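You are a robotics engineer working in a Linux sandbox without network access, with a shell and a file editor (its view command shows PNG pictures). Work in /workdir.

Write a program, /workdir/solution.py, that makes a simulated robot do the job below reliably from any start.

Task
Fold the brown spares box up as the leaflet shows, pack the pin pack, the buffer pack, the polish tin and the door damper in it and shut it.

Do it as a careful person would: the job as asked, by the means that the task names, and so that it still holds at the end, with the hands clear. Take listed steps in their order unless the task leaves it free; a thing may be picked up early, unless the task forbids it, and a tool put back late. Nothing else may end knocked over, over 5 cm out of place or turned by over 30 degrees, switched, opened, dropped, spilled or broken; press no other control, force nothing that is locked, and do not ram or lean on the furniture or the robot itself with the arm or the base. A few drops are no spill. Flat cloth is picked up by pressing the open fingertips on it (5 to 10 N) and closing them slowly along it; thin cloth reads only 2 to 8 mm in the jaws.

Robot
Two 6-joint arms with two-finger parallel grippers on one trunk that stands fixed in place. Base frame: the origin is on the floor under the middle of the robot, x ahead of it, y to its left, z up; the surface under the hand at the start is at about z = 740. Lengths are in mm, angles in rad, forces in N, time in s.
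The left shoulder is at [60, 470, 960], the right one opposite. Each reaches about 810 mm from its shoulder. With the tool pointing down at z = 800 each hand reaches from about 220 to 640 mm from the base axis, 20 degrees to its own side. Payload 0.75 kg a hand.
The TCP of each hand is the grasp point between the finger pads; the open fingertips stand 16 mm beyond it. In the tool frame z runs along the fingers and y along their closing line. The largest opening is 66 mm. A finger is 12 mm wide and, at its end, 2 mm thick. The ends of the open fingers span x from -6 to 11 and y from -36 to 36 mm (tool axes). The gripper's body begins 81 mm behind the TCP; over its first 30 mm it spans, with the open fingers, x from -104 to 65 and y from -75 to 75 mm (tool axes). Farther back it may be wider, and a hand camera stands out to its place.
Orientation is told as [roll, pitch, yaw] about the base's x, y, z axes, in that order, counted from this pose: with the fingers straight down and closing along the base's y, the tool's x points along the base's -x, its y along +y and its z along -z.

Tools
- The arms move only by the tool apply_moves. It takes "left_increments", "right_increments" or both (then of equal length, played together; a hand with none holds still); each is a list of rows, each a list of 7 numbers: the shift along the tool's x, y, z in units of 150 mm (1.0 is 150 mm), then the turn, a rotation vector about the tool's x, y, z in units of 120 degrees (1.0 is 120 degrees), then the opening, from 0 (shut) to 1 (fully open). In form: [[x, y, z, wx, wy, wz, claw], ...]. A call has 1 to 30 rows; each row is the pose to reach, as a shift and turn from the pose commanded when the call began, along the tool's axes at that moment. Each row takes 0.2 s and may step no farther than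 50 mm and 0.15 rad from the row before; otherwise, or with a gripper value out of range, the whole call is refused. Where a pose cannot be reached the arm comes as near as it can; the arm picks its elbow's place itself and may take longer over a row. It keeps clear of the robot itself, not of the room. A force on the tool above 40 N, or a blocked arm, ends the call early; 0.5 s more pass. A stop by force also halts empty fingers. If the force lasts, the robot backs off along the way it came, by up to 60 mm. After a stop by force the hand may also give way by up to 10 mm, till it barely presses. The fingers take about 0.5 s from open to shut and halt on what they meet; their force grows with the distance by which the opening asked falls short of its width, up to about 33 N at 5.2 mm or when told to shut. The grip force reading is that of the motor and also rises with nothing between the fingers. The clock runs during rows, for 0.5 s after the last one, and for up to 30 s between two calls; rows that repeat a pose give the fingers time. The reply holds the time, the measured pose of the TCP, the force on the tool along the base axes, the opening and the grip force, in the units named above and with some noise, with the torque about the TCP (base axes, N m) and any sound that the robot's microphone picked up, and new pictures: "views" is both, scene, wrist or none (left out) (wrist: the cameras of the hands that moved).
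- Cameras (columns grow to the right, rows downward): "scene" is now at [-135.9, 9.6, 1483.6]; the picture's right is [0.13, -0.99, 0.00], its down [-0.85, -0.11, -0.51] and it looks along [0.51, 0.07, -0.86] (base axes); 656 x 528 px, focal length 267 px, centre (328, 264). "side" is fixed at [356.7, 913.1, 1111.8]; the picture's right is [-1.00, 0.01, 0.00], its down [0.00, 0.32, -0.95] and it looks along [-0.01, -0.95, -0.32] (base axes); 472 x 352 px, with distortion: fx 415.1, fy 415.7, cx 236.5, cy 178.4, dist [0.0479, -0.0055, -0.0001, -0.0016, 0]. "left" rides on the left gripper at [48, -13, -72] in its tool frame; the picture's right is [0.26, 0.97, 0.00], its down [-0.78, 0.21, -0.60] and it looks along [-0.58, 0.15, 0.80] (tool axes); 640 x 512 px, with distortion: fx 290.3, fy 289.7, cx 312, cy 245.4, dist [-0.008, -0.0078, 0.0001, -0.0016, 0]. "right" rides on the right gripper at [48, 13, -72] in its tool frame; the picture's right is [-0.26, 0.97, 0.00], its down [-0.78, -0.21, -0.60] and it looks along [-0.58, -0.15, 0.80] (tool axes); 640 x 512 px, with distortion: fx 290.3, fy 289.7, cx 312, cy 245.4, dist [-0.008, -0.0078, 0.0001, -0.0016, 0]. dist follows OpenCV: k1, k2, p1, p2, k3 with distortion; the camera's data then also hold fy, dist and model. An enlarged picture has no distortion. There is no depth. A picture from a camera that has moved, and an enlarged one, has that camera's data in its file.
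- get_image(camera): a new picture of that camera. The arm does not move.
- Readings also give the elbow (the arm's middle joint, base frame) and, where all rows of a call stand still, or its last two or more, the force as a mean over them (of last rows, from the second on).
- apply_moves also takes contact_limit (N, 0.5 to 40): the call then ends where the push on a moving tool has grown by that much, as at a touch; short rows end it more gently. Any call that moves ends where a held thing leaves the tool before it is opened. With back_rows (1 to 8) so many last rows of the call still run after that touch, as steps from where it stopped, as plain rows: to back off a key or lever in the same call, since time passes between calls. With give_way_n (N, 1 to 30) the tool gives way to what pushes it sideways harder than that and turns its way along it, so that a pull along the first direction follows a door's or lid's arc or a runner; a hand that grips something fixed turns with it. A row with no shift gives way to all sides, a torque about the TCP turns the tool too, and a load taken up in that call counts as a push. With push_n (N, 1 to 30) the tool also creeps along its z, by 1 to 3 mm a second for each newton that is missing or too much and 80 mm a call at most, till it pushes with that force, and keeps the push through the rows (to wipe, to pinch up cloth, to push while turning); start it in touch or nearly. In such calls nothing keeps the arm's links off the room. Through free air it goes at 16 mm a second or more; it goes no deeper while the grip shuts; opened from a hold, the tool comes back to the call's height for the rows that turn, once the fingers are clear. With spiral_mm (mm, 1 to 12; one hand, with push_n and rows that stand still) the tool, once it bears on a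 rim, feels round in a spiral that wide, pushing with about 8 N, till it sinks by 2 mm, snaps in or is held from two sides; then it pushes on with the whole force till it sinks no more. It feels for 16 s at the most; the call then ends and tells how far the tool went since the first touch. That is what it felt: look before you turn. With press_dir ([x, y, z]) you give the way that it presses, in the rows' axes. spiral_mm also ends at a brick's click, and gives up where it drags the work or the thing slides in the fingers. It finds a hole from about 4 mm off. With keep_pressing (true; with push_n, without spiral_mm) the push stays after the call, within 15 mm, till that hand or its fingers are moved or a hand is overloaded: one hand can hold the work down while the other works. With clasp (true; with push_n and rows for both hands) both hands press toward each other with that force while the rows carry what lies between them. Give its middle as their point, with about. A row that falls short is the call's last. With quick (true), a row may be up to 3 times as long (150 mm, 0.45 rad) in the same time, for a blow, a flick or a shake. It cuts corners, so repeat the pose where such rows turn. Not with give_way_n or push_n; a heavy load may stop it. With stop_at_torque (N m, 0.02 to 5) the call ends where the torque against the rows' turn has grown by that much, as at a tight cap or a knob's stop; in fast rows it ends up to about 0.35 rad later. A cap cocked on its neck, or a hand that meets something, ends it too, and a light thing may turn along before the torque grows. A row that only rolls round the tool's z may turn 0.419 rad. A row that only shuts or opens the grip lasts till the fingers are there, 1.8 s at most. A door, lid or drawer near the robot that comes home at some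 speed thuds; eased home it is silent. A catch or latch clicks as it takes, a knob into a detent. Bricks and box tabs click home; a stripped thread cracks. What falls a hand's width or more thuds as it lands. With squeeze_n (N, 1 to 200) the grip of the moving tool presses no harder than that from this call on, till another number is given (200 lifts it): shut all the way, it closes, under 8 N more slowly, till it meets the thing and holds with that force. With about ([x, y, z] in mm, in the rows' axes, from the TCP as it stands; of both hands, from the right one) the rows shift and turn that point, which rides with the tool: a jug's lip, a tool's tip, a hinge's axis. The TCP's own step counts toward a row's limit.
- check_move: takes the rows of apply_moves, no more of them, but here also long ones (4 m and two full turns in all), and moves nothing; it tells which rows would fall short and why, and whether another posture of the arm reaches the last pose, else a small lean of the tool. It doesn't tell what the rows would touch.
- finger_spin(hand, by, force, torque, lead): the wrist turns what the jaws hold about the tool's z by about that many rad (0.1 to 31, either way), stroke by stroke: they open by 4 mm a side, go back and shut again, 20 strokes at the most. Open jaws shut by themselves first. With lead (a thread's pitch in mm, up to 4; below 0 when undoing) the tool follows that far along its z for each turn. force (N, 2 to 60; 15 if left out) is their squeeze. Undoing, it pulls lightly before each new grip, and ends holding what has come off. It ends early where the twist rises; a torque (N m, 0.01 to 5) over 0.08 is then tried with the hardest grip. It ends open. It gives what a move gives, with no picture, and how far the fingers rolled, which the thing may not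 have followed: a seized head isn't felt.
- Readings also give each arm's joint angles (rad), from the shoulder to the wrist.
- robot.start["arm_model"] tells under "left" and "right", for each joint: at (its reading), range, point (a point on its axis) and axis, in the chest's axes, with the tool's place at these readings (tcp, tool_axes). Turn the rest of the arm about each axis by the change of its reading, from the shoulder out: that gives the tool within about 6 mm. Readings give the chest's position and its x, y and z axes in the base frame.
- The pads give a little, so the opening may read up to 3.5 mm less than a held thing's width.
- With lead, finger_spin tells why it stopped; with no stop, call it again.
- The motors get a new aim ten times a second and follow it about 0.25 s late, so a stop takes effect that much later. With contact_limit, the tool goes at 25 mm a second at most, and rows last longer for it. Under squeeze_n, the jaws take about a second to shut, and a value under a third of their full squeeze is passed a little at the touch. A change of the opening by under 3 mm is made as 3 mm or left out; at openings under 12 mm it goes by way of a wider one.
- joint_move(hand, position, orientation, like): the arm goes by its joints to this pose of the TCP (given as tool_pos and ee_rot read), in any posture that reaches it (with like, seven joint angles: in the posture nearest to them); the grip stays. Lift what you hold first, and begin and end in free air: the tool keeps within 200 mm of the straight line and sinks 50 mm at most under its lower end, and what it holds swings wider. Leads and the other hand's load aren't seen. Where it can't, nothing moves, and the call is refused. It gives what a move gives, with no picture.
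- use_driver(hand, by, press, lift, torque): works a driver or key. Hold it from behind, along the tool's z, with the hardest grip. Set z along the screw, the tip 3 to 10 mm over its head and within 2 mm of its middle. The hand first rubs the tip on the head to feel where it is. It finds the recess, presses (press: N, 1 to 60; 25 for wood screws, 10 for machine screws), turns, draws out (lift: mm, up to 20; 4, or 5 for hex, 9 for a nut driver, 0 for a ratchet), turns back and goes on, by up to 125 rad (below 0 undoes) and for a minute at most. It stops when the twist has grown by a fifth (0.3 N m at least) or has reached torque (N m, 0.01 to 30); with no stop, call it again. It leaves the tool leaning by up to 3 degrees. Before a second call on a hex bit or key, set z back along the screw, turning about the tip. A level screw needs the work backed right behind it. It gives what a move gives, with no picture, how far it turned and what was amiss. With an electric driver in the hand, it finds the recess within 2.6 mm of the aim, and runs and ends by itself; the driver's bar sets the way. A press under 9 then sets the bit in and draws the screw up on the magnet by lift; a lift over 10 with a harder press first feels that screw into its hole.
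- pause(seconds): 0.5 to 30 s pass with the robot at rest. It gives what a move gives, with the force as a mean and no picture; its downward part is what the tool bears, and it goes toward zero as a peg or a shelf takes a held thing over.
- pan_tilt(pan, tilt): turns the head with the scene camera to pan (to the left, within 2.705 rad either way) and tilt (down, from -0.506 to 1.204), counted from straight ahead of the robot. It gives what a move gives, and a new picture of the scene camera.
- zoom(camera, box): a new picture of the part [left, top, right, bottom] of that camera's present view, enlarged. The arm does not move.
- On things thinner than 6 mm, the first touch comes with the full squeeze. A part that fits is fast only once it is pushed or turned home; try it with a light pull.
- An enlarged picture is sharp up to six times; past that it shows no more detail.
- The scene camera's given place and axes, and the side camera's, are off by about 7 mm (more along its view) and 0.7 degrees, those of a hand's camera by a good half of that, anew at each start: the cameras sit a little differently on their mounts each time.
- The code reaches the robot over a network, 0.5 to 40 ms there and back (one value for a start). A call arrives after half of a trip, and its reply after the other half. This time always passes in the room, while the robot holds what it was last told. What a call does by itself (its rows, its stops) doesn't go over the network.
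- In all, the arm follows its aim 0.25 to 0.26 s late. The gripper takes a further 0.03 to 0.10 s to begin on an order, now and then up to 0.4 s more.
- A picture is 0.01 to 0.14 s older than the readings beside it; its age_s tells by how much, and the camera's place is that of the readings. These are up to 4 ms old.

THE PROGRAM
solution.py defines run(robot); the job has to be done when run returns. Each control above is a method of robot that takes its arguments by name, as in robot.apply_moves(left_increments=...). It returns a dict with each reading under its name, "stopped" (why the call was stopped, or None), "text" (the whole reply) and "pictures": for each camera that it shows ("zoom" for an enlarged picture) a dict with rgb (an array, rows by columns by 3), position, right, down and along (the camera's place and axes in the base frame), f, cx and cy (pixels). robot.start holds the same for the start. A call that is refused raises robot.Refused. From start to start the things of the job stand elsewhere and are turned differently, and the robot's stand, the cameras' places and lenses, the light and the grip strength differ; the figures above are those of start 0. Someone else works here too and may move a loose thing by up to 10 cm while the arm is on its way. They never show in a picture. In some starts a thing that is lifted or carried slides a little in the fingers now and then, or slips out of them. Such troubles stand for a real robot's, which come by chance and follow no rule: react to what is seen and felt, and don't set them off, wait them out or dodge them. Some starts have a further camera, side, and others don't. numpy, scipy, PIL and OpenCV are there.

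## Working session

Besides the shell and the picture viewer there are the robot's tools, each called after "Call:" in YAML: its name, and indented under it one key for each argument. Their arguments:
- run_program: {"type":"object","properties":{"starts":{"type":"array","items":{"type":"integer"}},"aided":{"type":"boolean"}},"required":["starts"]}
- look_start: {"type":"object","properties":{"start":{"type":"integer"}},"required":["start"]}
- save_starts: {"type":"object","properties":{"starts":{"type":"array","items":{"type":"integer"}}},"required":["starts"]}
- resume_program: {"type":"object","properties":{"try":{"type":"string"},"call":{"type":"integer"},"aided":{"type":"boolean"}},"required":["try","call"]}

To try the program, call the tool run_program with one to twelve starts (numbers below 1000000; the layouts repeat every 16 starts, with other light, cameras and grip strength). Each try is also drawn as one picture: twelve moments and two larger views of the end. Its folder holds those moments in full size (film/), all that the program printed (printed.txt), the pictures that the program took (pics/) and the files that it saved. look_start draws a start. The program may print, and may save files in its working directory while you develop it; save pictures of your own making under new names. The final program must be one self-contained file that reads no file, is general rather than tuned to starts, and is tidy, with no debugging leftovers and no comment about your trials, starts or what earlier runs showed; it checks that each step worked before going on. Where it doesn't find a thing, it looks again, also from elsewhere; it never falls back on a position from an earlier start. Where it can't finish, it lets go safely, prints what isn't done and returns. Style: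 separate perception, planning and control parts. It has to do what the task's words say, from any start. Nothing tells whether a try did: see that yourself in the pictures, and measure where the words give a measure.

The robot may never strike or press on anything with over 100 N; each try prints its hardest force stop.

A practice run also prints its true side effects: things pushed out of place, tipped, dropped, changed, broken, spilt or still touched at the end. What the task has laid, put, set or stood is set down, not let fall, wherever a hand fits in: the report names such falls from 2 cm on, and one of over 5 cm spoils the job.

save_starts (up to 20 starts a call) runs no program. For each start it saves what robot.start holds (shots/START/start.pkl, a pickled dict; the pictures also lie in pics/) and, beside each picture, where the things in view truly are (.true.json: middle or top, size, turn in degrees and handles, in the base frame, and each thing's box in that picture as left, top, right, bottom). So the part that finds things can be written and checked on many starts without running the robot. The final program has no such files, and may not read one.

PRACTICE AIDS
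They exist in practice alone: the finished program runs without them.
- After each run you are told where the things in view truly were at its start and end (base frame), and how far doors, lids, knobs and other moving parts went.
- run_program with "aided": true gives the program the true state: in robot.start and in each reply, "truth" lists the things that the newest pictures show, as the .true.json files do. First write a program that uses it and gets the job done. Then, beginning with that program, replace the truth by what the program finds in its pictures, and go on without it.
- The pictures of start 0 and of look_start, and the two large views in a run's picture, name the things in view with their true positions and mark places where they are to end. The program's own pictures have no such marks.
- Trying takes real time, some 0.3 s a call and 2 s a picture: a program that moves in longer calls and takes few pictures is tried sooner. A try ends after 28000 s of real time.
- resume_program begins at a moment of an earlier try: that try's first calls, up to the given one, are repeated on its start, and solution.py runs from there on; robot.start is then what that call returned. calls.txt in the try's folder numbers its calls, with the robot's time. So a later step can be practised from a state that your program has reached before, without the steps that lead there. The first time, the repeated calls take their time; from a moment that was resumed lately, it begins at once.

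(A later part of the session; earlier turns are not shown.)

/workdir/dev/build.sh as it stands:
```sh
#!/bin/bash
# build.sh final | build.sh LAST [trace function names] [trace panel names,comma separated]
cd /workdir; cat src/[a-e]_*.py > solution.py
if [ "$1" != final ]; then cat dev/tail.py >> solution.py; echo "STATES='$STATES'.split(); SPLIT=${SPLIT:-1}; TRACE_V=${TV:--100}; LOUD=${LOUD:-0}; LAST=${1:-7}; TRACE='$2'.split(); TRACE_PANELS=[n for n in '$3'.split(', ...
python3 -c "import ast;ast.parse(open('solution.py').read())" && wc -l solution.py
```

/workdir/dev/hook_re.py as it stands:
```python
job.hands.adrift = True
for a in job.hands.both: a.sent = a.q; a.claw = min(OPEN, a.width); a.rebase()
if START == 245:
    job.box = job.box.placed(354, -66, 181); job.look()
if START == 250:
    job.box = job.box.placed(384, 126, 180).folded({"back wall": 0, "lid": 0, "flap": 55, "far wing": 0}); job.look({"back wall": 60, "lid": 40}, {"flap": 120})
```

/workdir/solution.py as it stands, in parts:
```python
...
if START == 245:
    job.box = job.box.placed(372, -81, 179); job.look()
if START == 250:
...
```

```bash
cd /workdir && sed -i 's/placed(372, -81, 179)/placed(354, -66, 181)/' dev/hook_re.py && cat dev/tail.py && ls state | grep -E "^245"
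```

```text
# ================= debug tail
import os, pickle, sys, time as _time, traceback
np.set_printoptions(precision=1, suppress=True, linewidth=200)
_print = print
def print(*a, loud=False):
    with open('log.txt', 'a') as f: _print(*a, file=f)
    if loud or LOUD: _print(*a)
TOLD = []
class Spy:
    def __init__(s, robot):
        s._r = robot; s.n = 0; s.start = robot.start; s.Refused = robot.Refused; s.truth = {}; s.fresh = {}; s.last = robot.start; s.note(robot.start)
    def note(s, r):
        if r.get('truth') and r.get('pictures'):
            s.fresh = {t['name'].replace('brown spares box ', '').replace('right', 'near').replace('left', 'far').replace('lid wing', 'wing').replace('lid flap', 'flap'): t for t in r['truth']}
            s.truth.update(s.fresh)
    def __getattr__(s, k):
        f = getattr(s._r, k)
        def call(**a):
            r = f(**a); s.n += 1; s.last = {**s.last, **r}; s.note(r)
            for line in r['text'].splitlines():
                if any(w in line for w in ('heard', 'short by', 'stopped')): print('   #%d' % s.n, line[:170])
            return r
        return call
SHORT = {n: ''.join(w[0] for w in n.split()) if ' ' in n else n[:2] for n in PANELS}
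SHORT.update({'near wing': 'nwg', 'far wing': 'fwg', 'front wall': 'FW', 'back wall': 'BW', 'wall top': 'top', 'inner wall': 'IW'})
def _state(spy, box):
    t = spy.truth.get('brown spares box'); out = '(%d,%d,%.0f)' % (*box.p[:2], box.yaw % 360)
    if t: out += ' err(%d,%d,%.0f%s)' % (*(box.p[:2] - t['centre'][:2]), wrap(box.yaw - t['yaw']), ' TILT%d' % t['tilt'] if t['tilt'] > 1 else '')
    for n, a in box.angles.items():
        g = spy.fresh.get(n, {}).get('now')
        if 'tab' not in n and (abs(a) > 4 or abs(g or 0) > 4) and not (n in LOCKED and a == LOCKED[n] and abs(a - (g or a)) < 8):
            out += ' %s %.0f' % (SHORT[n], a) + ('' if g is None or abs(g - a) < 2.5 else '/%.0f' % g)
    return out
def _wrap(cls, name, after=None, before=None):
    f = getattr(cls, name)
    def g(self, *a, **k):
        if before: before(self, *a, **k)
        try: r = f(self, *a, **k)
        except Trouble as e:
            if not getattr(e, 'told', 0):
                e.told = 1; fr = [x for x in traceback.extract_tb(e.__traceback__) if x.name not in ('g', 'play', 'move')]
                print('   #%d TROUBLE' % SPY.n, str(e)[:90], '@', ' '.join('%s:%d' % (x.name, x.lineno) for x in fr), loud=len(TOLD) < 6); TOLD.append(1)
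                if len(TOLD) > 25: raise SystemError('too many troubles')
            raise
        if after: after(self, r, *a, **k)
        return r
    setattr(cls, name, g)
def _follow(self, r, box, *changed):
    if changed: print('   #%d see' % SPY.n, _state(SPY, r))
    if self.place: pickle.dump((SPY.last['pictures']['zoom'], self.place, (box.p, box.R, box.angles), changed, SPY.fresh), open('follow%04d.pkl' % SPY.n, 'wb'))
_wrap(Sight, 'follow', _follow)
STATE = '/workdir/state'
def _key(r): return '%s_%.1f' % (os.getcwd().split('start')[-1], r['time'])
def _nearest(r):
    s = os.getcwd().split('start')[-1] + '_'
    for f in STATES:
        if f.startswith(s): return f + '.pkl'
    return min((f for f in os.listdir(STATE) if f.startswith(s)), key=lambda f: abs(float(f[len(s):-4]) - r['time']))
def _save(job, step):
    os.makedirs(STATE, exist_ok=True)
    pickle.dump(dict(n=SPY.n, step=step, arms=[(a.errors, a.sent, a.claw, tuple(a.aim)) for a in job.hands.both], clicks=job.hands.clicks, over={k: (v if k != 'rgb' else np.zeros(v.shape, np.uint8)[..., :1]) for k, v in job.sight.overview.__dict__.items()}, place=job.sight.place,
        box=(job.box.p, job.box.R, job.box.angles), room=job.room.__dict__, things={n: (t.p, t.yaw) for n, t in job.things.items()}, locked=job.box.locked), open(f'{STATE}/{_key(SPY.last)}.pkl', 'wb'))
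def _load(job):
    d = pickle.load(open(f'{STATE}/{_nearest(SPY.start)}', 'rb')); SPY.n = d['n']
    for a, (e, s, c, aim) in zip(job.hands.both, d['arms']): a.errors, a.sent, a.claw, a.aim = e, s, c, Aim(*aim)
    job.hands.clicks = d['clicks']; job.hands.adrift = False; job.sight.overview = Picture.__new__(Picture); job.sight.overview.__dict__ = d['over']; job.sight.place = d['place']
    job.box = Box(*d['box']); job.room = Room.__new__(Room); job.room.__dict__ = d['room']; job.things = {n: Thing(KINDS[n], *t) for n, t in d['things'].items()}
    if d['locked']: job.box = job.box.folded(LOCKED)
    return d['step']
def _trace(names):
    f = _move
    def g(self, paths, *a, **k):
        fr = sys._getframe(1); L = fr.f_locals
        if fr.f_code.co_name == 'crease' and 'now' in L: L['cut'].__dict__.setdefault('log', []).append('%d@%d' % (L['now'], L['force']))
        if not (fr.f_code.co_name in names and JOB.box): return f(self, paths, *a, **k)
        n = max(map(len, paths.values())) if SPLIT else 1
        for i in range(n):
            f(self, {arm: aims[i:i + 1] for arm, aims in paths.items() if aims[i:]} if SPLIT else paths, *a, **k)
            JOB.sight.zoom([JOB.box.at(0, TRACE_V, 30)]); t = SPY.truth['brown spares box']
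            print('  #%d %s:%d' % (SPY.n, fr.f_code.co_name[:9], fr.f_lineno), *['%s %.0f' % (SHORT[n], SPY.fresh[n]['now']) for n in TRACE_PANELS if n in SPY.fresh], '|', *['%s(%d %d %d) F(%d %d %d) w%.0f' % (a.name[0], *JOB.box.local(a.pose()[0]), *(JOB.box.R.T @ a.force), a.width) for a in paths], '|', *np.int32(t['centre'][:2]), int(t['yaw']) % 360, *(['T%d' % t['tilt']] if t['tilt'] > 1 else []))
    Hands.move = g
for _n in ('take_bearings', 'fold_side', 'fold_ear', 'raise_front_wall', 'roll_front_wall', 'raise_back_wall', 'pack_one', 'fold_flap', 'fold_wing', 'shut_lid', 'drag', 'tow', 'set_aside', 'withdraw', 'convey', 'nudge', 'recover'):
    _wrap(Job, _n)
_wrap(Job, 'drag', before=lambda s, g: print('   #%d drag (%d,%d,%.0f)->(%d,%d)' % (SPY.n, *s.box.p[:2], s.box.yaw % 360, *g.p[:2])))
_wrap(Job, 'tow', before=lambda s, g: print('   #%d tow (%d,%d,%.0f)->(%d,%d)' % (SPY.n, *s.box.p[:2], s.box.yaw % 360, *g.p[:2])))
_wrap(Job, 'carry', before=lambda s, arm, name, take, lay, place: print('   #%d carry %s %s (%d,%d)->(%d,%d) tilt %.0f roll %.0f' % (SPY.n, arm.name[0], name, *s.things[name].p[:2], *place.p[:2], np.degrees(np.arccos(-take[2, 2])), np.degrees(np.arcsin(take[2, 1])))))
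def _seen(s, r, name, near):
    t = SPY.truth.get(name, {}); print('   #%d inspect' % SPY.n, name, r.p, 'L', r.R[:, 0], 'T', r.R[:, 2], 'flat' if r.flat else 'TUMBLED', '| truth', t.get('centre'), t.get('yaw'), t.get('tilt'), loud=True)
_wrap(Job, 'inspect', after=_seen)
def _mark(job, *a):
    if job.box is not None and MARKS: job.hands.wait(0.5); _save(job, STEP); print('   mark', SPY.n, *a)
for _n in ('fold_side', 'fold_ear', 'fold_flap', 'fold_wing', 'shut_lid', 'roll_front_wall'):
    _wrap(Job, _n, before=_mark)
MARKS = True
def _all(job):
    got = {}
    if not SPY.truth: return ''
    for v in (-110, 0, 110, 260):
        job.sight.zoom([job.box.at(0, v)]); got.update(SPY.fresh)
    return ' '.join('%s %.0f' % (SHORT[n], got[n]['now']) for n in PANELS if n in got and abs(got[n].get('now', 0)) > 3) + ' | ' + ' '.join('%s(%d,%d,%d%s)' % (n[:3], *job.box.local(vec(*got[n]['centre'])), ' T%d' % got[n]['tilt'] if got[n]['tilt'] > 5 else '') for n in KINDS if n in got and job.box.locked)
_move = Hands.move
def _crease(self, paths, *a, **k):
    fr = sys._getframe(1); L = fr.f_locals
    if fr.f_code.co_name == 'crease' and 'now' in L: L['cut'].__dict__.setdefault('log', []).append('%d@%d' % (L['now'], L['force']))
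    _move(self, paths, *a, **k)
Hands.move = _crease
_wrap(Job, 'crease', after=lambda s, r, name, cut, *a, **k: print('      crease', name, *getattr(cut, 'log', [])))
def run(robot):
    global SPY, JOB, STEP
    SPY = Spy(robot); JOB = job = Job(SPY); first = _load(job) if robot.start['time'] > 0 else 0
    if TRACE: _trace(TRACE)
    STEP = first; START = int(os.getcwd().split('start')[-1]); exec(HOOK, globals(), locals())
    for k, (name, step) in list(enumerate(job.steps()))[first:LAST + 1]:
        if k and 'left_joint angles' in SPY.last: _save(job, k)
        STEP = k; print('STEP', k, name, 'call', SPY.n, 't %.0f' % SPY.last['time'])
        try: step()
        except Exception as e:
            if not isinstance(e, Trouble): print(traceback.format_exc())
            print('FAILED', k, e, loud=True); job.withdraw(); break
        if k == 0: print('   edge', job.room.edge, 'depth', [int(job.room.depth(y)) for y in (150, 0, -150, -300)], _state(SPY, job.box))
        if k in (2, 3, 6): print('   truth', _all(job))
        job.hands.wait(0.5)
    else:
        if LAST < 7: _save(job, LAST + 1)
        print('END call', SPY.n, 't %.0f' % SPY.last['time'], _all(job), loud=True)
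_wrap(Job, 'nudge', after=lambda s, r, name, t: print('   #%d nudged to' % SPY.n, r, 'tip', s.left.pose()[0], 'F', s.left.force, loud=True))
245_116.5.pkl
245_117.5.pkl
245_193.0.pkl
245_193.1.pkl
245_194.3.pkl
245_264.4.pkl
245_270.2.pkl
245_281.0.pkl
245_334.2.pkl
245_363.4.pkl
245_375.1.pkl
245_402.5.pkl
245_472.9.pkl
245_872.9.pkl
```

```bash
cd /workdir && LOUD=1 STATES="245_117.5" HOOK="$(cat dev/hook_re.py)" dev/build.sh 1
```

```text
2271 solution.py
```

Call:
resume_program:
  try: "111_start245"
  call: 114

```text
start 245: the program ran to its end; ended at 351 s after 95 calls; force stops 0; side effects: none; picture: runs/120_start245/film.png
truly, at the start (base frame, mm): brown spares box middle [416.0, -169.0, 741.0], turned -162.0 degrees; pin pack middle [567.0, 215.0, 750.0], turned -64.0 degrees; brown spares box inside top [416.0, -171.0, 743.0], turned -162.0 degrees; buffer pack middle [430.0, 109.0, 749.0], turned -111.0 degrees; polish tin middle [561.0, 129.0, 749.0], turned -4.0 degrees; door damper middle [598.0, 33.0, 748.0], turned -105.0 degrees; brown spares box inner wall middle [366.0, -12.0, 741.0], turned to -0.0 degrees (shut 90.0, open 0.0); brown spares box wall top middle [374.0, -39.0, 741.0], turned to -0.0 degrees (shut 90.0, open 0.0); brown spares box right front ear middle [267.0, -104.0, 741.0], turned to -0.0 degrees (shut 90.0, open 0.0); brown spares box front wall middle [383.0, -67.0, 741.0], turned to -0.0 degrees (shut 90.0, open 0.0); brown spares box right side middle [299.0, -206.0, 741.0], turned to 0.0 degrees (shut 90.0, open 0.0); brown spares box left front ear middle [499.0, -30.0, 741.0], turned to -0.0 degrees (shut 90.0, open 0.0); brown spares box right back ear middle [332.0, -308.0, 741.0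], turned to 0.0 degrees (shut 90.0, open 0.0); brown spares box back wall middle [448.0, -271.0, 741.0], turned to -0.0 degrees (shut 90.0, open 0.0); brown spares box left side middle [532.0, -132.0, 741.0], turned to 0.0 degrees (shut 90.0, open 0.0)
truly, at the end (base frame, mm): brown spares box middle [403.0, -70.0, 742.0], turned 179.0 degrees; pin pack middle [567.0, 215.0, 750.0], turned -64.0 degrees; brown spares box inside top [403.0, -71.0, 743.0], turned 179.0 degrees; buffer pack middle [433.0, 213.0, 749.0], turned -34.0 degrees; polish tin middle [561.0, 129.0, 749.0], turned -4.0 degrees; door damper middle [598.0, 33.0, 748.0], turned -105.0 degrees; brown spares box lid flap middle [398.0, -376.0, 742.0], turned to 0.0 degrees (shut 90.0, open 0.0); brown spares box right lid wing middle [288.0, -281.0, 742.0], turned to 0.0 degrees (shut 90.0, open 0.0); brown spares box lid middle [400.0, -279.0, 741.0], turned to -0.0 degrees (shut 90.0, open 0.0); brown spares box left lid wing middle [511.0, -284.0, 742.0], turned to 0.1 degrees (shut 90.0, open 0.0); brown spares box right back ear middle [288.0, -169.0, 768.0], turned to -38.4 degrees (shut 90.0, open 0.0); brown spares box back wall middle [401.0, -177.0, 742.0], turned to -0.0 degrees (shut 90.0, open 0.0); brown spares box left back ear middle [506.0, -177.0, 766.0], turned to -12.7 degrees (shut 90.0, open 0.0)
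truly, parts that move: brown spares box inner wall turns from 90 (shut) to 0 (open) degrees: -0 at the start, -0 to 0.1 on the way, 0.1 at the end; brown spares box wall top turns from 90 (shut) to 0 (open) degrees: -0 at the start, -0.1 to -0 on the way, -0.1 at the end; brown spares box right front ear turns from 90 (shut) to 0 (open) degrees: -0 at the start, -70.9 to -0 on the way, -38.4 at the end; brown spares box front wall turns from 90 (shut) to 0 (open) degrees: -0 at the start, -0 to 0.1 on the way, 0 at the end; brown spares box right side turns from 90 (shut) to 0 (open) degrees: 0 at the start, 0 to 158.6 on the way, 93 at the end; brown spares box left front ear turns from 90 (shut) to 0 (open) degrees: -0 at the start, -29.4 to -0 on the way, -12.7 at the end; brown spares box right back ear turns from 90 (shut) to 0 (open) degrees: 0 at the start, -70.9 to 0 on the way, -38.4 at the end; brown spares box back wall turns from 90 (shut) to 0 (open) degrees: -0 at the start, -0 to -0 on the way, -0 at the end
STEP 1 fold the sides up call 69 t 193
   mark 70 far
      crease far side 121@7 142@7
   #107 see (357,-68,181) fs 87 ffe -12 fbe -13
   mark 108 near
   #109 drag (357,-68,181)->(404,-65)
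      crease near side 116@7 139@7 149@7
   #159 see (405,-66,180) ns 94 nfe -39 nbe -39 fs 87 ffe -12 fbe -13
END call 160 t 351
```

```bash
cd /workdir && rm -rf src_120 && cp -r src src_120 && dev/build.sh final && awk 'length>120' solution.py | wc -l && python3 -m pyflakes solution.py 2>/dev/null | head
```

```text
2136 solution.py
0
```

Call:
run_program:
  starts: [252,253,254,255,256,257,258,259,260,261,262,263]

```text
start 252: the program ran to its end; ended at 1312 s after 788 calls; force stops 0; side effects: none; picture: runs/121_start252/film.png
truly, at the start (base frame, mm): brown spares box middle [315.0, -128.0, 741.0], turned -149.0 degrees; pin pack middle [407.0, 131.0, 750.0], turned -168.0 degrees; brown spares box inside top [316.0, -130.0, 743.0], turned -149.0 degrees; buffer pack middle [566.0, 53.0, 749.0], turned -7.0 degrees; polish tin middle [222.0, 198.0, 749.0], turned -74.0 degrees; door damper middle [309.0, 122.0, 748.0], turned -154.0 degrees; brown spares box left front ear middle [364.0, 27.0, 741.0], turned to -0.0 degrees (shut 90.0, open 0.0); brown spares box inner wall middle [230.0, 13.0, 741.0], turned to -0.0 degrees (shut 90.0, open 0.0); brown spares box wall top middle [244.0, -12.0, 741.0], turned to -0.0 degrees (shut 90.0, open 0.0); brown spares box front wall middle [259.0, -36.0, 741.0], turned to -0.0 degrees (shut 90.0, open 0.0); brown spares box right front ear middle [155.0, -99.0, 741.0], turned to -0.0 degrees (shut 90.0, open 0.0); brown spares box right side middle [210.0, -191.0, 741.0], turned to 0.0 degrees (shut 90.0, open 0.0); brown spares box left side middle [419.0, -65.0, 741.0], turned to 0.0 degrees (shut 90.0, open 0.0); brown spares box back wall middle [370.0, -220.0, 741.0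], turned to -0.0 degrees (shut 90.0, open 0.0); brown spares box right back ear middle [266.0, -283.0, 741.0], turned to 0.0 degrees (shut 90.0, open 0.0); brown spares box left back ear middle [475.0, -156.0, 741.0], turned to 0.0 degrees (shut 90.0, open 0.0)
truly, at the end (base frame, mm): brown spares box middle [390.0, 60.0, 741.0], turned 180.0 degrees; pin pack middle [427.0, 78.0, 753.0], turned 90.0 degrees; brown spares box inside top [390.0, 59.0, 743.0], turned 180.0 degrees; buffer pack middle [354.0, 80.0, 752.0], turned -91.0 degrees; polish tin middle [430.0, 14.0, 752.0], turned 16.0 degrees; door damper middle [352.0, 22.0, 751.0], turned 180.0 degrees; brown spares box wall top middle [391.0, 139.0, 793.0], turned to 80.8 degrees (shut 90.0, open 0.0); brown spares box right front ear middle [323.0, 139.0, 767.0], turned to 89.6 degrees (shut 90.0, open 0.0); brown spares box front wall middle [391.0, 142.0, 767.0], turned to 89.5 degrees (shut 90.0, open 0.0); brown spares box inner wall middle [391.0, 135.0, 769.0], turned to 98.3 degrees (shut 90.0, open 0.0); brown spares box lid flap middle [391.0, 130.0, 766.0], turned to 85.5 degrees (shut 90.0, open 0.0); brown spares box left front ear middle [458.0, 138.0, 767.0], turned to 89.6 degrees (shut 90.0, open 0.0); leaflet middle [665.0, -223.0, 873.0], turned -77.0 degrees
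truly, parts that move: brown spares box left front ear turns from 90 (shut) to 0 (open) degrees: -0 at the start, -26.4 to 146 on the way, 89.6 at the end; brown spares box inner wall turns from 90 (shut) to 0 (open) degrees: -0 at the start, -0.1 to 109.2 on the way, 98.3 at the end; brown spares box wall top turns from 90 (shut) to 0 (open) degrees: -0 at the start, -0.1 to 97.6 on the way, 80.8 at the end; brown spares box front wall turns from 90 (shut) to 0 (open) degrees: -0 at the start, -0 to 90.6 on the way, 89.5 at the end; brown spares box right front ear turns from 90 (shut) to 0 (open) degrees: -0 at the start, -68.1 to 150.3 on the way, 89.6 at the end; brown spares box right side turns from 90 (shut) to 0 (open) degrees: 0 at the start, 0 to 157.7 on the way, 90 at the end; brown spares box left side turns from 90 (shut) to 0 (open) degrees: 0 at the start, 0 to 145.8 on the way, 88.8 at the end; brown spares box back wall turns from 90 (shut) to 0 (open) degrees: -0 at the start, -0.6 to 90.5 on the way, 87.7 at the end
The box is folded, packed and shut.

start 253: the program ran to its end; ended at 1254 s after 745 calls; force stops 0; side effects: none; picture: runs/121_start253/film.png
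truly, at the start (base frame, mm): brown spares box middle [437.0, -202.0, 741.0], turned -163.0 degrees; pin pack middle [584.0, 97.0, 750.0], turned -29.0 degrees; brown spares box inside top [437.0, -204.0, 743.0], turned -163.0 degrees; buffer pack middle [325.0, 53.0, 749.0], turned -166.0 degrees; polish tin middle [408.0, 277.0, 749.0], turned 101.0 degrees; door damper middle [499.0, 204.0, 748.0], turned -148.0 degrees; brown spares box right front ear middle [289.0, -134.0, 741.0], turned to -0.0 degrees (shut 90.0, open 0.0); brown spares box front wall middle [406.0, -99.0, 741.0], turned to -0.0 degrees (shut 90.0, open 0.0); brown spares box wall top middle [398.0, -71.0, 741.0], turned to -0.0 degrees (shut 90.0, open 0.0); brown spares box inner wall middle [390.0, -44.0, 741.0], turned to -0.0 degrees (shut 90.0, open 0.0); brown spares box right side middle [320.0, -237.0, 741.0], turned to 0.0 degrees (shut 90.0, open 0.0); brown spares box left front ear middle [523.0, -64.0, 741.0], turned to -0.0 degrees (shut 90.0, open 0.0); brown spares box right back ear middle [350.0, -339.0, 741.0], turned to 0.0 degrees (shut 90.0, open 0.0); brown spares box back wall middle [467.0, -305.0, 741.0], turned to -0.0 degrees (shut 90.0, open 0.0); brown spares box left side middle [554.0, -167.0, 741.0], turned to 0.0 degrees (shut 90.0, open 0.0); brown spares box left back ear middle [584.0, -270.0, 741.0], turned to 0.0 degrees (shut 90.0, open 0.0)
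truly, at the end (base frame, mm): brown spares box middle [385.0, 49.0, 741.0], turned 180.0 degrees; pin pack middle [425.0, 72.0, 753.0], turned -91.0 degrees; brown spares box inside top [385.0, 47.0, 743.0], turned 180.0 degrees; buffer pack middle [350.0, 73.0, 752.0], turned 88.0 degrees; polish tin middle [422.0, 6.0, 752.0], turned -140.0 degrees; door damper middle [346.0, 11.0, 751.0], turned 179.0 degrees; brown spares box wall top middle [385.0, 128.0, 793.0], turned to 83.4 degrees (shut 90.0, open 0.0); brown spares box right front ear middle [318.0, 128.0, 767.0], turned to 89.6 degrees (shut 90.0, open 0.0); brown spares box front wall middle [385.0, 131.0, 767.0], turned to 89.5 degrees (shut 90.0, open 0.0); brown spares box inner wall middle [385.0, 124.0, 768.0], turned to 95.7 degrees (shut 90.0, open 0.0); brown spares box lid flap middle [385.0, 119.0, 766.0], turned to 85.4 degrees (shut 90.0, open 0.0); brown spares box left front ear middle [452.0, 127.0, 767.0], turned to 89.6 degrees (shut 90.0, open 0.0)
truly, parts that move: brown spares box right front ear turns from 90 (shut) to 0 (open) degrees: -0 at the start, -55 to 147.5 on the way, 89.6 at the end; brown spares box front wall turns from 90 (shut) to 0 (open) degrees: -0 at the start, -0 to 90.5 on the way, 89.5 at the end; brown spares box wall top turns from 90 (shut) to 0 (open) degrees: -0 at the start, -0.1 to 98.2 on the way, 83.4 at the end; brown spares box inner wall turns from 90 (shut) to 0 (open) degrees: -0 at the start, -1.5 to 109.4 on the way, 95.7 at the end; brown spares box right side turns from 90 (shut) to 0 (open) degrees: 0 at the start, 0 to 153.7 on the way, 90 at the end; brown spares box left front ear turns from 90 (shut) to 0 (open) degrees: -0 at the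 start, -74.3 to 147 on the way, 89.6 at the end; brown spares box right back ear turns from 90 (shut) to 0 (open) degrees: 0 at the start, -54.9 to 156.3 on the way, 89.7 at the end; brown spares box back wall turns from 90 (shut) to 0 (open) degrees: -0 at the start, -0.2 to 90.5 on the way, 87.7 at the end
The box is folded, packed and shut.

start 254: the program ran to its end; ended at 1377 s after 821 calls; force stops 0; side effects: none; picture: runs/121_start254/film.png
truly, at the start (base frame, mm): brown spares box middle [274.0, -219.0, 741.0], turned 171.0 degrees; pin pack middle [258.0, 187.0, 750.0], turned 56.0 degrees; brown spares box inside top [273.0, -221.0, 743.0], turned 171.0 degrees; buffer pack middle [333.0, 53.0, 749.0], turned 57.0 degrees; polish tin middle [379.0, 201.0, 749.0], turned -129.0 degrees; door damper middle [465.0, 9.0, 748.0], turned 137.0 degrees; brown spares box inner wall middle [299.0, -57.0, 741.0], turned to -0.0 degrees (shut 90.0, open 0.0); brown spares box front wall middle [290.0, -113.0, 741.0], turned to -0.0 degrees (shut 90.0, open 0.0); brown spares box wall top middle [295.0, -85.0, 741.0], turned to -0.0 degrees (shut 90.0, open 0.0); brown spares box left front ear middle [411.0, -132.0, 741.0], turned to -0.0 degrees (shut 90.0, open 0.0); brown spares box left side middle [394.0, -239.0, 741.0], turned to 0.0 degrees (shut 90.0, open 0.0); brown spares box right front ear middle [170.0, -94.0, 741.0], turned to -0.0 degrees (shut 90.0, open 0.0); brown spares box right side middle [153.0, -200.0, 741.0], turned to 0.0 degrees (shut 90.0, open 0.0); brown spares box back wall middle [257.0, -325.0, 741.0], turned to -0.0 degrees (shut 90.0, open 0.0); brown spares box left back ear middle [377.0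, -344.0, 741.0], turned to 0.0 degrees (shut 90.0, open 0.0); leaflet middle [685.0, -143.0, 873.0], turned -76.0 degrees
truly, at the end (base frame, mm): brown spares box middle [379.0, 56.0, 741.0], turned -179.0 degrees; pin pack middle [419.0, 74.0, 753.0], turned 90.0 degrees; brown spares box inside top [379.0, 54.0, 743.0], turned -179.0 degrees; buffer pack middle [341.0, 79.0, 752.0], turned 90.0 degrees; polish tin middle [416.0, 12.0, 752.0], turned -174.0 degrees; door damper middle [340.0, 19.0, 751.0], turned -180.0 degrees; brown spares box wall top middle [378.0, 134.0, 793.0], turned to 83.3 degrees (shut 90.0, open 0.0); brown spares box front wall middle [378.0, 138.0, 767.0], turned to 89.5 degrees (shut 90.0, open 0.0); brown spares box right front ear middle [311.0, 134.0, 767.0], turned to 89.6 degrees (shut 90.0, open 0.0); brown spares box inner wall middle [378.0, 130.0, 768.0], turned to 95.8 degrees (shut 90.0, open 0.0); brown spares box lid flap middle [378.0, 126.0, 767.0], turned to 85.8 degrees (shut 90.0, open 0.0); brown spares box left front ear middle [445.0, 135.0, 767.0], turned to 89.6 degrees (shut 90.0, open 0.0)
truly, parts that move: brown spares box inner wall turns from 90 (shut) to 0 (open) degrees: -0 at the start, -1.5 to 109.1 on the way, 95.8 at the end; brown spares box front wall turns from 90 (shut) to 0 (open) degrees: -0 at the start, -0 to 90.5 on the way, 89.5 at the end; brown spares box wall top turns from 90 (shut) to 0 (open) degrees: -0 at the start, -0.1 to 97.8 on the way, 83.3 at the end; brown spares box left front ear turns from 90 (shut) to 0 (open) degrees: -0 at the start, -61.6 to 148 on the way, 89.6 at the end; brown spares box left side turns from 90 (shut) to 0 (open) degrees: 0 at the start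, 0 to 155.8 on the way, 89.9 at the end; brown spares box right front ear turns from 90 (shut) to 0 (open) degrees: -0 at the start, -76.5 to 148.7 on the way, 89.6 at the end; brown spares box right side turns from 90 (shut) to 0 (open) degrees: 0 at the start, 0 to 160.3 on the way, 90 at the end; brown spares box back wall turns from 90 (shut) to 0 (open) degrees: -0 at the start, -0.3 to 90.6 on the way, 87.7 at the end
The box is folded, packed and shut.

start 255: the program ran to its end; ended at 1290 s after 771 calls; force stops 0; side effects: none; picture: runs/121_start255/film.png
truly, at the start (base frame, mm): brown spares box middle [400.0, -226.0, 741.0], turned -175.0 degrees; pin pack middle [499.0, 120.0, 750.0], turned -170.0 degrees; brown spares box inside top [400.0, -228.0, 743.0], turned -175.0 degrees; buffer pack middle [404.0, 95.0, 749.0], turned 66.0 degrees; polish tin middle [538.0, 20.0, 749.0], turned 140.0 degrees; door damper middle [277.0, 32.0, 748.0], turned -40.0 degrees; brown spares box right side middle [278.0, -237.0, 741.0], turned to 0.0 degrees (shut 90.0, open 0.0); brown spares box front wall middle [391.0, -120.0, 741.0], turned to -0.0 degrees (shut 90.0, open 0.0); brown spares box right front ear middle [269.0, -130.0, 741.0], turned to -0.0 degrees (shut 90.0, open 0.0); brown spares box wall top middle [388.0, -91.0, 741.0], turned to -0.0 degrees (shut 90.0, open 0.0); brown spares box back wall middle [409.0, -333.0, 741.0], turned to -0.0 degrees (shut 90.0, open 0.0); brown spares box right back ear middle [287.0, -343.0, 741.0], turned to 0.0 degrees (shut 90.0, open 0.0); brown spares box inner wall middle [386.0, -63.0, 741.0], turned to -0.0 degrees (shut 90.0, open 0.0); brown spares box left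 side middle [521.0, -216.0, 741.0], turned to 0.0 degrees (shut 90.0, open 0.0); brown spares box left front ear middle [512.0, -109.0, 741.0], turned to -0.0 degrees (shut 90.0, open 0.0); brown spares box left back ear middle [530.0, -323.0, 741.0], turned to 0.0 degrees (shut 90.0, open 0.0)
truly, at the end (base frame, mm): brown spares box middle [383.0, 51.0, 741.0], turned -180.0 degrees; pin pack middle [423.0, 73.0, 753.0], turned 90.0 degrees; brown spares box inside top [383.0, 49.0, 743.0], turned -180.0 degrees; buffer pack middle [347.0, 70.0, 752.0], turned 90.0 degrees; polish tin middle [425.0, 9.0, 752.0], turned 98.0 degrees; door damper middle [356.0, 12.0, 751.0], turned 0.0 degrees; brown spares box wall top middle [383.0, 130.0, 793.0], turned to 82.4 degrees (shut 90.0, open 0.0); brown spares box front wall middle [383.0, 133.0, 767.0], turned to 89.5 degrees (shut 90.0, open 0.0); brown spares box right front ear middle [316.0, 129.0, 767.0], turned to 89.6 degrees (shut 90.0, open 0.0); brown spares box inner wall middle [383.0, 126.0, 768.0], turned to 96.7 degrees (shut 90.0, open 0.0); brown spares box lid flap middle [383.0, 121.0, 767.0], turned to 85.8 degrees (shut 90.0, open 0.0); leaflet middle [691.0, -297.0, 873.0], turned -85.0 degrees; brown spares box left front ear middle [450.0, 129.0, 767.0], turned to 89.6 degrees (shut 90.0, open 0.0)
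truly, parts that move: brown spares box right side turns from 90 (shut) to 0 (open) degrees: 0 at the start, 0 to 156.9 on the way, 90 at the end; brown spares box front wall turns from 90 (shut) to 0 (open) degrees: -0 at the start, -0 to 90.5 on the way, 89.5 at the end; brown spares box right front ear turns from 90 (shut) to 0 (open) degrees: -0 at the start, -65.5 to 148.7 on the way, 89.6 at the end; brown spares box wall top turns from 90 (shut) to 0 (open) degrees: -0 at the start, -0.1 to 98.3 on the way, 82.4 at the end; brown spares box back wall turns from 90 (shut) to 0 (open) degrees: -0 at the start, -1.3 to 90.6 on the way, 87.7 at the end; brown spares box right back ear turns from 90 (shut) to 0 (open) degrees: 0 at the start, -65.5 to 154.7 on the way, 89.6 at the end; brown spares box inner wall turns from 90 (shut) to 0 (open) degrees: -0 at the start, -1.5 to 109.7 on the way, 96.7 at the end; brown spares box left side turns from 90 (shut) to 0 (open) degrees: 0 at the start, 0 to 158.3 on the way, 90 at the end
The box is folded, packed and shut.

start 256: the program ran to its end; ended at 1193 s after 718 calls; force stops 0; side effects: none; picture: runs/121_start256/film.png
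truly, at the start (base frame, mm): brown spares box middle [424.0, -42.0, 741.0], turned -151.0 degrees; pin pack middle [620.0, 323.0, 750.0], turned -163.0 degrees; brown spares box inside top [425.0, -44.0, 743.0], turned -151.0 degrees; buffer pack middle [471.0, 300.0, 749.0], turned -161.0 degrees; polish tin middle [359.0, 349.0, 749.0], turned -180.0 degrees; door damper middle [298.0, 216.0, 748.0], turned -108.0 degrees; brown spares box right front ear middle [265.0, -7.0, 741.0], turned to -0.0 degrees (shut 90.0, open 0.0); brown spares box right side middle [317.0, -101.0, 741.0], turned to 0.0 degrees (shut 90.0, open 0.0); brown spares box front wall middle [373.0, 52.0, 741.0], turned to -0.0 degrees (shut 90.0, open 0.0); brown spares box wall top middle [359.0, 77.0, 741.0], turned to -0.0 degrees (shut 90.0, open 0.0); brown spares box inner wall middle [345.0, 102.0, 741.0], turned to -0.0 degrees (shut 90.0, open 0.0); brown spares box right back ear middle [368.0, -195.0, 741.0], turned to 0.0 degrees (shut 90.0, open 0.0); brown spares box left front ear middle [480.0, 111.0, 741.0], turned to -0.0 degrees (shut 90.0, open 0.0); brown spares box back wall middle [476.0, -136.0, 741.0], turned to -0.0 degrees (shut 90.0, open 0.0); brown spares box left side middle [531.0, 16.0, 741.0], turned to 0.0 degrees (shut 90.0, open 0.0); brown spares box left back ear middle [582.0, -77.0, 741.0], turned to 0.0 degrees (shut 90.0, open 0.0)
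truly, at the end (base frame, mm): brown spares box middle [382.0, 53.0, 741.0], turned -179.0 degrees; pin pack middle [421.0, 72.0, 753.0], turned -90.0 degrees; brown spares box inside top [382.0, 51.0, 743.0], turned -179.0 degrees; buffer pack middle [346.0, 75.0, 752.0], turned -90.0 degrees; polish tin middle [421.0, 11.0, 752.0], turned 103.0 degrees; door damper middle [341.0, 15.0, 751.0], turned 180.0 degrees; brown spares box wall top middle [381.0, 131.0, 793.0], turned to 82.1 degrees (shut 90.0, open 0.0); brown spares box front wall middle [381.0, 135.0, 767.0], turned to 89.5 degrees (shut 90.0, open 0.0); brown spares box right front ear middle [314.0, 130.0, 767.0], turned to 89.6 degrees (shut 90.0, open 0.0); brown spares box inner wall middle [381.0, 127.0, 768.0], turned to 97.1 degrees (shut 90.0, open 0.0); brown spares box lid flap middle [381.0, 123.0, 766.0], turned to 85.5 degrees (shut 90.0, open 0.0); brown spares box left front ear middle [448.0, 132.0, 767.0], turned to 89.6 degrees (shut 90.0, open 0.0)
truly, parts that move: brown spares box right front ear turns from 90 (shut) to 0 (open) degrees: -0 at the start, -62.8 to 149.6 on the way, 89.6 at the end; brown spares box right side turns from 90 (shut) to 0 (open) degrees: 0 at the start, 0 to 156 on the way, 90.1 at the end; brown spares box front wall turns from 90 (shut) to 0 (open) degrees: -0 at the start, -0 to 90.5 on the way, 89.5 at the end; brown spares box wall top turns from 90 (shut) to 0 (open) degrees: -0 at the start, -0.1 to 98.3 on the way, 82.1 at the end; brown spares box inner wall turns from 90 (shut) to 0 (open) degrees: -0 at the start, -1.5 to 109.3 on the way, 97.1 at the end; brown spares box right back ear turns from 90 (shut) to 0 (open) degrees: 0 at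 the start, -62.8 to 160 on the way, 89.7 at the end; brown spares box left front ear turns from 90 (shut) to 0 (open) degrees: -0 at the start, -64.3 to 144.6 on the way, 89.6 at the end; brown spares box back wall turns from 90 (shut) to 0 (open) degrees: -0 at the start, -0.9 to 90.6 on the way, 87.7 at the end
The box is folded, packed and shut.

start 257: the program ran to its end; ended at 16 s after 20 calls; force stops 0; side effects: none; picture: runs/121_start257/film.png
truly, at the start (base frame, mm): brown spares box middle [428.0, -180.0, 741.0], turned 144.0 degrees; pin pack middle [264.0, 53.0, 750.0], turned 93.0 degrees; brown spares box inside top [427.0, -182.0, 743.0], turned 144.0 degrees; buffer pack middle [455.0, 206.0, 749.0], turned -80.0 degrees; polish tin middle [558.0, 123.0, 749.0], turned 39.0 degrees; door damper middle [317.0, 166.0, 748.0], turned -116.0 degrees; brown spares box right side middle [330.0, -108.0, 741.0], turned to 0.0 degrees (shut 90.0, open 0.0); brown spares box right front ear middle [393.0, -22.0, 741.0], turned to -0.0 degrees (shut 90.0, open 0.0); brown spares box right back ear middle [267.0, -195.0, 741.0], turned to 0.0 degrees (shut 90.0, open 0.0); brown spares box front wall middle [492.0, -94.0, 741.0], turned to -0.0 degrees (shut 90.0, open 0.0); brown spares box back wall middle [365.0, -267.0, 741.0], turned to -0.0 degrees (shut 90.0, open 0.0); brown spares box wall top middle [509.0, -70.0, 741.0], turned to -0.0 degrees (shut 90.0, open 0.0); brown spares box inner wall middle [525.0, -47.0, 741.0], turned to -0.0 degrees (shut 90.0, open 0.0); brown spares box right lid wing middle [213.0, -286.0, 741.0], turned to 0.0 degrees (shut 90.0, open 0.0); brown spares box left side middle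 [527.0, -252.0, 741.0], turned to 0.0 degrees (shut 90.0, open 0.0); brown spares box lid middle [305.0, -349.0, 741.0], turned to 0.0 degrees (shut 90.0, open 0.0)
truly, at the end (base frame, mm): brown spares box middle [428.0, -180.0, 741.0], turned 144.0 degrees; pin pack middle [264.0, 53.0, 750.0], turned 93.0 degrees; brown spares box inside top [427.0, -182.0, 743.0], turned 144.0 degrees; buffer pack middle [455.0, 206.0, 749.0], turned -80.0 degrees; polish tin middle [558.0, 123.0, 749.0], turned 39.0 degrees; door damper middle [317.0, 166.0, 748.0], turned -116.0 degrees; brown spares box left lid wing middle [393.0, -418.0, 741.0], turned to 0.0 degrees (shut 90.0, open 0.0); brown spares box lid flap middle [248.0, -428.0, 741.0], turned to 0.0 degrees (shut 90.0, open 0.0); brown spares box lid middle [305.0, -349.0, 741.0], turned to 0.0 degrees (shut 90.0, open 0.0); brown spares box left back ear middle [464.0, -339.0, 741.0], turned to 0.0 degrees (shut 90.0, open 0.0); brown spares box back wall middle [365.0, -267.0, 741.0], turned to -0.0 degrees (shut 90.0, open 0.0); brown spares box right lid wing middle [213.0, -286.0, 741.0], turned to 0.0 degrees (shut 90.0, open 0.0); brown spares box right back ear middle [267.0, -195.0, 741.0], turned to 0.0 degrees (shut 90.0, open 0.0); brown spares box left side middle [527.0, -252.0, 741.0], turned to 0.0 degrees (shut 90.0, open 0.0)
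truly, parts that move: brown spares box right side turns from 90 (shut) to 0 (open) degrees: 0 at the start, 0 to 0 on the way, 0 at the end; brown spares box right front ear turns from 90 (shut) to 0 (open) degrees: -0 at the start, -0 to -0 on the way, -0 at the end; brown spares box right back ear turns from 90 (shut) to 0 (open) degrees: 0 at the start, 0 to 0 on the way, 0 at the end; brown spares box front wall turns from 90 (shut) to 0 (open) degrees: -0 at the start, -0 to -0 on the way, -0 at the end; brown spares box back wall turns from 90 (shut) to 0 (open) degrees: -0 at the start, -0 to -0 on the way, -0 at the end; brown spares box wall top turns from 90 (shut) to 0 (open) degrees: -0 at the start, -0 to -0 on the way, -0 at the end; brown spares box inner wall turns from 90 (shut) to 0 (open) degrees: -0 at the start, -0 to -0 on the way, -0 at the end; brown spares box right lid wing turns from 90 (shut) to 0 (open) degrees: 0 at the start, 0 to 0 on the way, 0 at the end
Stopped: the head's camera does not make out the blank. Not done: find the blank and the things, fold the sides up, fold the ears in, roll the front wall in, fold the back wall up, pack the things, fold the flap and the wings in, shut the lid.

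start 258: the program ran to its end; ended at 1167 s after 689 calls; force stops 0; side effects: none; picture: runs/121_start258/film.png
truly, at the start (base frame, mm): brown spares box middle [350.0, -142.0, 741.0], turned 154.0 degrees; pin pack middle [330.0, 299.0, 750.0], turned -95.0 degrees; brown spares box inside top [349.0, -143.0, 743.0], turned 154.0 degrees; buffer pack middle [385.0, 211.0, 749.0], turned 172.0 degrees; polish tin middle [567.0, 201.0, 749.0], turned -142.0 degrees; door damper middle [501.0, 111.0, 748.0], turned -82.0 degrees; brown spares box right front ear middle [288.0, 9.0, 741.0], turned to -0.0 degrees (shut 90.0, open 0.0); brown spares box right side middle [240.0, -88.0, 741.0], turned to 0.0 degrees (shut 90.0, open 0.0); brown spares box front wall middle [397.0, -45.0, 741.0], turned to -0.0 degrees (shut 90.0, open 0.0); brown spares box wall top middle [410.0, -19.0, 741.0], turned to -0.0 degrees (shut 90.0, open 0.0); brown spares box inner wall middle [422.0, 6.0, 741.0], turned to -0.0 degrees (shut 90.0, open 0.0); brown spares box right back ear middle [193.0, -184.0, 741.0], turned to 0.0 degrees (shut 90.0, open 0.0); brown spares box back wall middle [302.0, -238.0, 741.0], turned to -0.0 degrees (shut 90.0, open 0.0); brown spares box left front ear middle [507.0, -99.0, 741.0], turned to -0.0 degrees (shut 90.0, open 0.0); brown spares box left side middle [459.0, -196.0, 741.0], turned to 0.0 degrees (shut 90.0, open 0.0); brown spares box right lid wing middle [155.0, -283.0, 741.0], turned to 0.0 degrees (shut 90.0, open 0.0)
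truly, at the end (base frame, mm): brown spares box middle [385.0, 49.0, 741.0], turned -180.0 degrees; pin pack middle [422.0, 69.0, 753.0], turned -89.0 degrees; brown spares box inside top [385.0, 47.0, 743.0], turned -180.0 degrees; buffer pack middle [346.0, 72.0, 752.0], turned 90.0 degrees; polish tin middle [422.0, 4.0, 752.0], turned 158.0 degrees; door damper middle [364.0, 12.0, 751.0], turned 1.0 degrees; brown spares box wall top middle [384.0, 127.0, 793.0], turned to 82.7 degrees (shut 90.0, open 0.0); brown spares box front wall middle [384.0, 131.0, 767.0], turned to 89.5 degrees (shut 90.0, open 0.0); brown spares box right front ear middle [317.0, 127.0, 767.0], turned to 89.6 degrees (shut 90.0, open 0.0); brown spares box inner wall middle [384.0, 123.0, 768.0], turned to 96.5 degrees (shut 90.0, open 0.0); brown spares box lid flap middle [384.0, 119.0, 766.0], turned to 85.3 degrees (shut 90.0, open 0.0); brown spares box left front ear middle [452.0, 127.0, 767.0], turned to 89.6 degrees (shut 90.0, open 0.0)
truly, parts that move: brown spares box right front ear turns from 90 (shut) to 0 (open) degrees: -0 at the start, -56.5 to 147.4 on the way, 89.6 at the end; brown spares box right side turns from 90 (shut) to 0 (open) degrees: 0 at the start, 0 to 154.1 on the way, 89.9 at the end; brown spares box front wall turns from 90 (shut) to 0 (open) degrees: -0 at the start, -0 to 90.7 on the way, 89.5 at the end; brown spares box wall top turns from 90 (shut) to 0 (open) degrees: -0 at the start, -0.1 to 97.7 on the way, 82.7 at the end; brown spares box inner wall turns from 90 (shut) to 0 (open) degrees: -0 at the start, -0 to 108.4 on the way, 96.5 at the end; brown spares box right back ear turns from 90 (shut) to 0 (open) degrees: 0 at the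 start, -56.4 to 156 on the way, 89.6 at the end; brown spares box back wall turns from 90 (shut) to 0 (open) degrees: -0 at the start, -0.9 to 90.5 on the way, 87.7 at the end; brown spares box left front ear turns from 90 (shut) to 0 (open) degrees: -0 at the start, -26.3 to 146.7 on the way, 89.6 at the end
The box is folded, packed and shut.

start 259: the program ran to its end; ended at 1299 s after 757 calls; force stops 0; side effects: none; picture: runs/121_start259/film.png
truly, at the start (base frame, mm): brown spares box middle [438.0, -248.0, 741.0], turned 162.0 degrees; pin pack middle [305.0, 23.0, 750.0], turned 34.0 degrees; brown spares box inside top [438.0, -249.0, 743.0], turned 162.0 degrees; buffer pack middle [573.0, 131.0, 749.0], turned -164.0 degrees; polish tin middle [444.0, 21.0, 749.0], turned 174.0 degrees; door damper middle [627.0, -144.0, 748.0], turned -61.0 degrees; brown spares box right side middle [322.0, -209.0, 741.0], turned to 0.0 degrees (shut 90.0, open 0.0); brown spares box right front ear middle [356.0, -107.0, 741.0], turned to -0.0 degrees (shut 90.0, open 0.0); brown spares box right back ear middle [289.0, -311.0, 741.0], turned to 0.0 degrees (shut 90.0, open 0.0); brown spares box front wall middle [472.0, -146.0, 741.0], turned to -0.0 degrees (shut 90.0, open 0.0); brown spares box back wall middle [404.0, -350.0, 741.0], turned to -0.0 degrees (shut 90.0, open 0.0); brown spares box wall top middle [481.0, -119.0, 741.0], turned to -0.0 degrees (shut 90.0, open 0.0); brown spares box inner wall middle [490.0, -92.0, 741.0], turned to -0.0 degrees (shut 90.0, open 0.0); brown spares box left side middle [554.0, -286.0, 741.0], turned to 0.0 degrees (shut 90.0, open 0.0); brown spares box right lid wing middle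 [265.0, -414.0, 741.0], turned to 0.0 degrees (shut 90.0, open 0.0); brown spares box left front ear middle [588.0, -184.0, 741.0], turned to -0.0 degrees (shut 90.0, open 0.0)
truly, at the end (base frame, mm): brown spares box middle [388.0, 47.0, 741.0], turned -179.0 degrees; pin pack middle [425.0, 70.0, 753.0], turned 90.0 degrees; brown spares box inside top [388.0, 46.0, 743.0], turned -179.0 degrees; buffer pack middle [350.0, 69.0, 752.0], turned -89.0 degrees; polish tin middle [426.0, 4.0, 752.0], turned 124.0 degrees; door damper middle [348.0, 8.0, 751.0], turned -178.0 degrees; brown spares box wall top middle [387.0, 126.0, 793.0], turned to 82.4 degrees (shut 90.0, open 0.0); brown spares box front wall middle [387.0, 129.0, 767.0], turned to 89.5 degrees (shut 90.0, open 0.0); brown spares box right front ear middle [320.0, 125.0, 767.0], turned to 89.6 degrees (shut 90.0, open 0.0); brown spares box inner wall middle [387.0, 122.0, 768.0], turned to 96.8 degrees (shut 90.0, open 0.0); brown spares box lid flap middle [387.0, 118.0, 765.0], turned to 85.3 degrees (shut 90.0, open 0.0); brown spares box left front ear middle [454.0, 127.0, 767.0], turned to 89.6 degrees (shut 90.0, open 0.0)
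truly, parts that move: brown spares box right side turns from 90 (shut) to 0 (open) degrees: 0 at the start, 0 to 156.5 on the way, 90 at the end; brown spares box right front ear turns from 90 (shut) to 0 (open) degrees: -0 at the start, -64.1 to 150.2 on the way, 89.6 at the end; brown spares box right back ear turns from 90 (shut) to 0 (open) degrees: 0 at the start, -64.1 to 157.6 on the way, 89.5 at the end; brown spares box front wall turns from 90 (shut) to 0 (open) degrees: -0 at the start, -0 to 90.6 on the way, 89.5 at the end; brown spares box back wall turns from 90 (shut) to 0 (open) degrees: -0 at the start, -0.3 to 90.5 on the way, 87.7 at the end; brown spares box wall top turns from 90 (shut) to 0 (open) degrees: -0 at the start, -0.1 to 98.4 on the way, 82.4 at the end; brown spares box inner wall turns from 90 (shut) to 0 (open) degrees: -0 at the start, -1.3 to 109.3 on the way, 96.8 at the end; brown spares box left side turns from 90 (shut) to 0 (open) degrees: 0 at the start, 0 to 152.2 on the way, 90.3 at the end
The box is folded, packed and shut.

start 260: the program ran to its end; ended at 1170 s after 687 calls; force stops 1, the hardest at 40 N; side effects: none; picture: runs/121_start260/film.png
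truly, at the start (base frame, mm): brown spares box middle [395.0, -44.0, 741.0], turned 160.0 degrees; pin pack middle [475.0, 360.0, 750.0], turned 58.0 degrees; brown spares box inside top [394.0, -46.0, 743.0], turned 160.0 degrees; buffer pack middle [547.0, 159.0, 749.0], turned 21.0 degrees; polish tin middle [581.0, 347.0, 749.0], turned -162.0 degrees; door damper middle [348.0, 187.0, 748.0], turned -25.0 degrees; brown spares box right side middle [280.0, -2.0, 741.0], turned to 0.0 degrees (shut 90.0, open 0.0); brown spares box right back ear middle [243.0, -102.0, 741.0], turned to 0.0 degrees (shut 90.0, open 0.0); brown spares box back wall middle [357.0, -145.0, 741.0], turned to -0.0 degrees (shut 90.0, open 0.0); brown spares box right front ear middle [317.0, 99.0, 741.0], turned to -0.0 degrees (shut 90.0, open 0.0); brown spares box right lid wing middle [216.0, -205.0, 741.0], turned to 0.0 degrees (shut 90.0, open 0.0); brown spares box front wall middle [432.0, 56.0, 741.0], turned to -0.0 degrees (shut 90.0, open 0.0); brown spares box lid middle [322.0, -241.0, 741.0], turned to -0.0 degrees (shut 90.0, open 0.0); brown spares box wall top middle [442.0, 83.0, 741.0], turned to -0.0 degrees (shut 90.0, open 0.0); brown spares box inner wall middle [451.0, 110.0, 741.0], turned to -0.0 degrees (shut 90.0, open 0.0); brown spares box left side middle [509.0, -87.0, 741.0], turned to 0.0 degrees (shut 90.0, open 0.0)
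truly, at the end (base frame, mm): brown spares box middle [386.0, 46.0, 741.0], turned 178.0 degrees; pin pack middle [426.0, 66.0, 753.0], turned 89.0 degrees; brown spares box inside top [386.0, 44.0, 743.0], turned 178.0 degrees; buffer pack middle [352.0, 72.0, 752.0], turned 88.0 degrees; polish tin middle [426.0, 4.0, 752.0], turned 122.0 degrees; door damper middle [364.0, 10.0, 751.0], turned -2.0 degrees; brown spares box wall top middle [388.0, 124.0, 793.0], turned to 81.5 degrees (shut 90.0, open 0.0); brown spares box right front ear middle [321.0, 126.0, 767.0], turned to 89.6 degrees (shut 90.0, open 0.0); brown spares box front wall middle [388.0, 128.0, 767.0], turned to 89.5 degrees (shut 90.0, open 0.0); brown spares box inner wall middle [388.0, 121.0, 768.0], turned to 97.6 degrees (shut 90.0, open 0.0); brown spares box lid flap middle [388.0, 116.0, 766.0], turned to 85.4 degrees (shut 90.0, open 0.0); brown spares box left front ear middle [455.0, 122.0, 767.0], turned to 89.6 degrees (shut 90.0, open 0.0)
truly, parts that move: brown spares box right side turns from 90 (shut) to 0 (open) degrees: 0 at the start, 0 to 157.9 on the way, 90 at the end; brown spares box right back ear turns from 90 (shut) to 0 (open) degrees: 0 at the start, -68.6 to 158.4 on the way, 89.6 at the end; brown spares box back wall turns from 90 (shut) to 0 (open) degrees: -0 at the start, -0.1 to 90.5 on the way, 87.7 at the end; brown spares box right front ear turns from 90 (shut) to 0 (open) degrees: -0 at the start, -68.7 to 145.4 on the way, 89.6 at the end; brown spares box right lid wing turns from 90 (shut) to 0 (open) degrees: 0 at the start, 0 to 172 on the way, 101.7 at the end; brown spares box front wall turns from 90 (shut) to 0 (open) degrees: -0 at the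 start, -0 to 90.5 on the way, 89.5 at the end; brown spares box lid turns from 90 (shut) to 0 (open) degrees: -0 at the start, -0 to 94.4 on the way, 94.4 at the end; brown spares box wall top turns from 90 (shut) to 0 (open) degrees: -0 at the start, -0.1 to 97.6 on the way, 81.5 at the end
The box is folded, packed and shut.

start 261: the program ran to its end; ended at 903 s after 499 calls; force stops 1, the hardest at 40 N; side effects: none; picture: runs/121_start261/film.png
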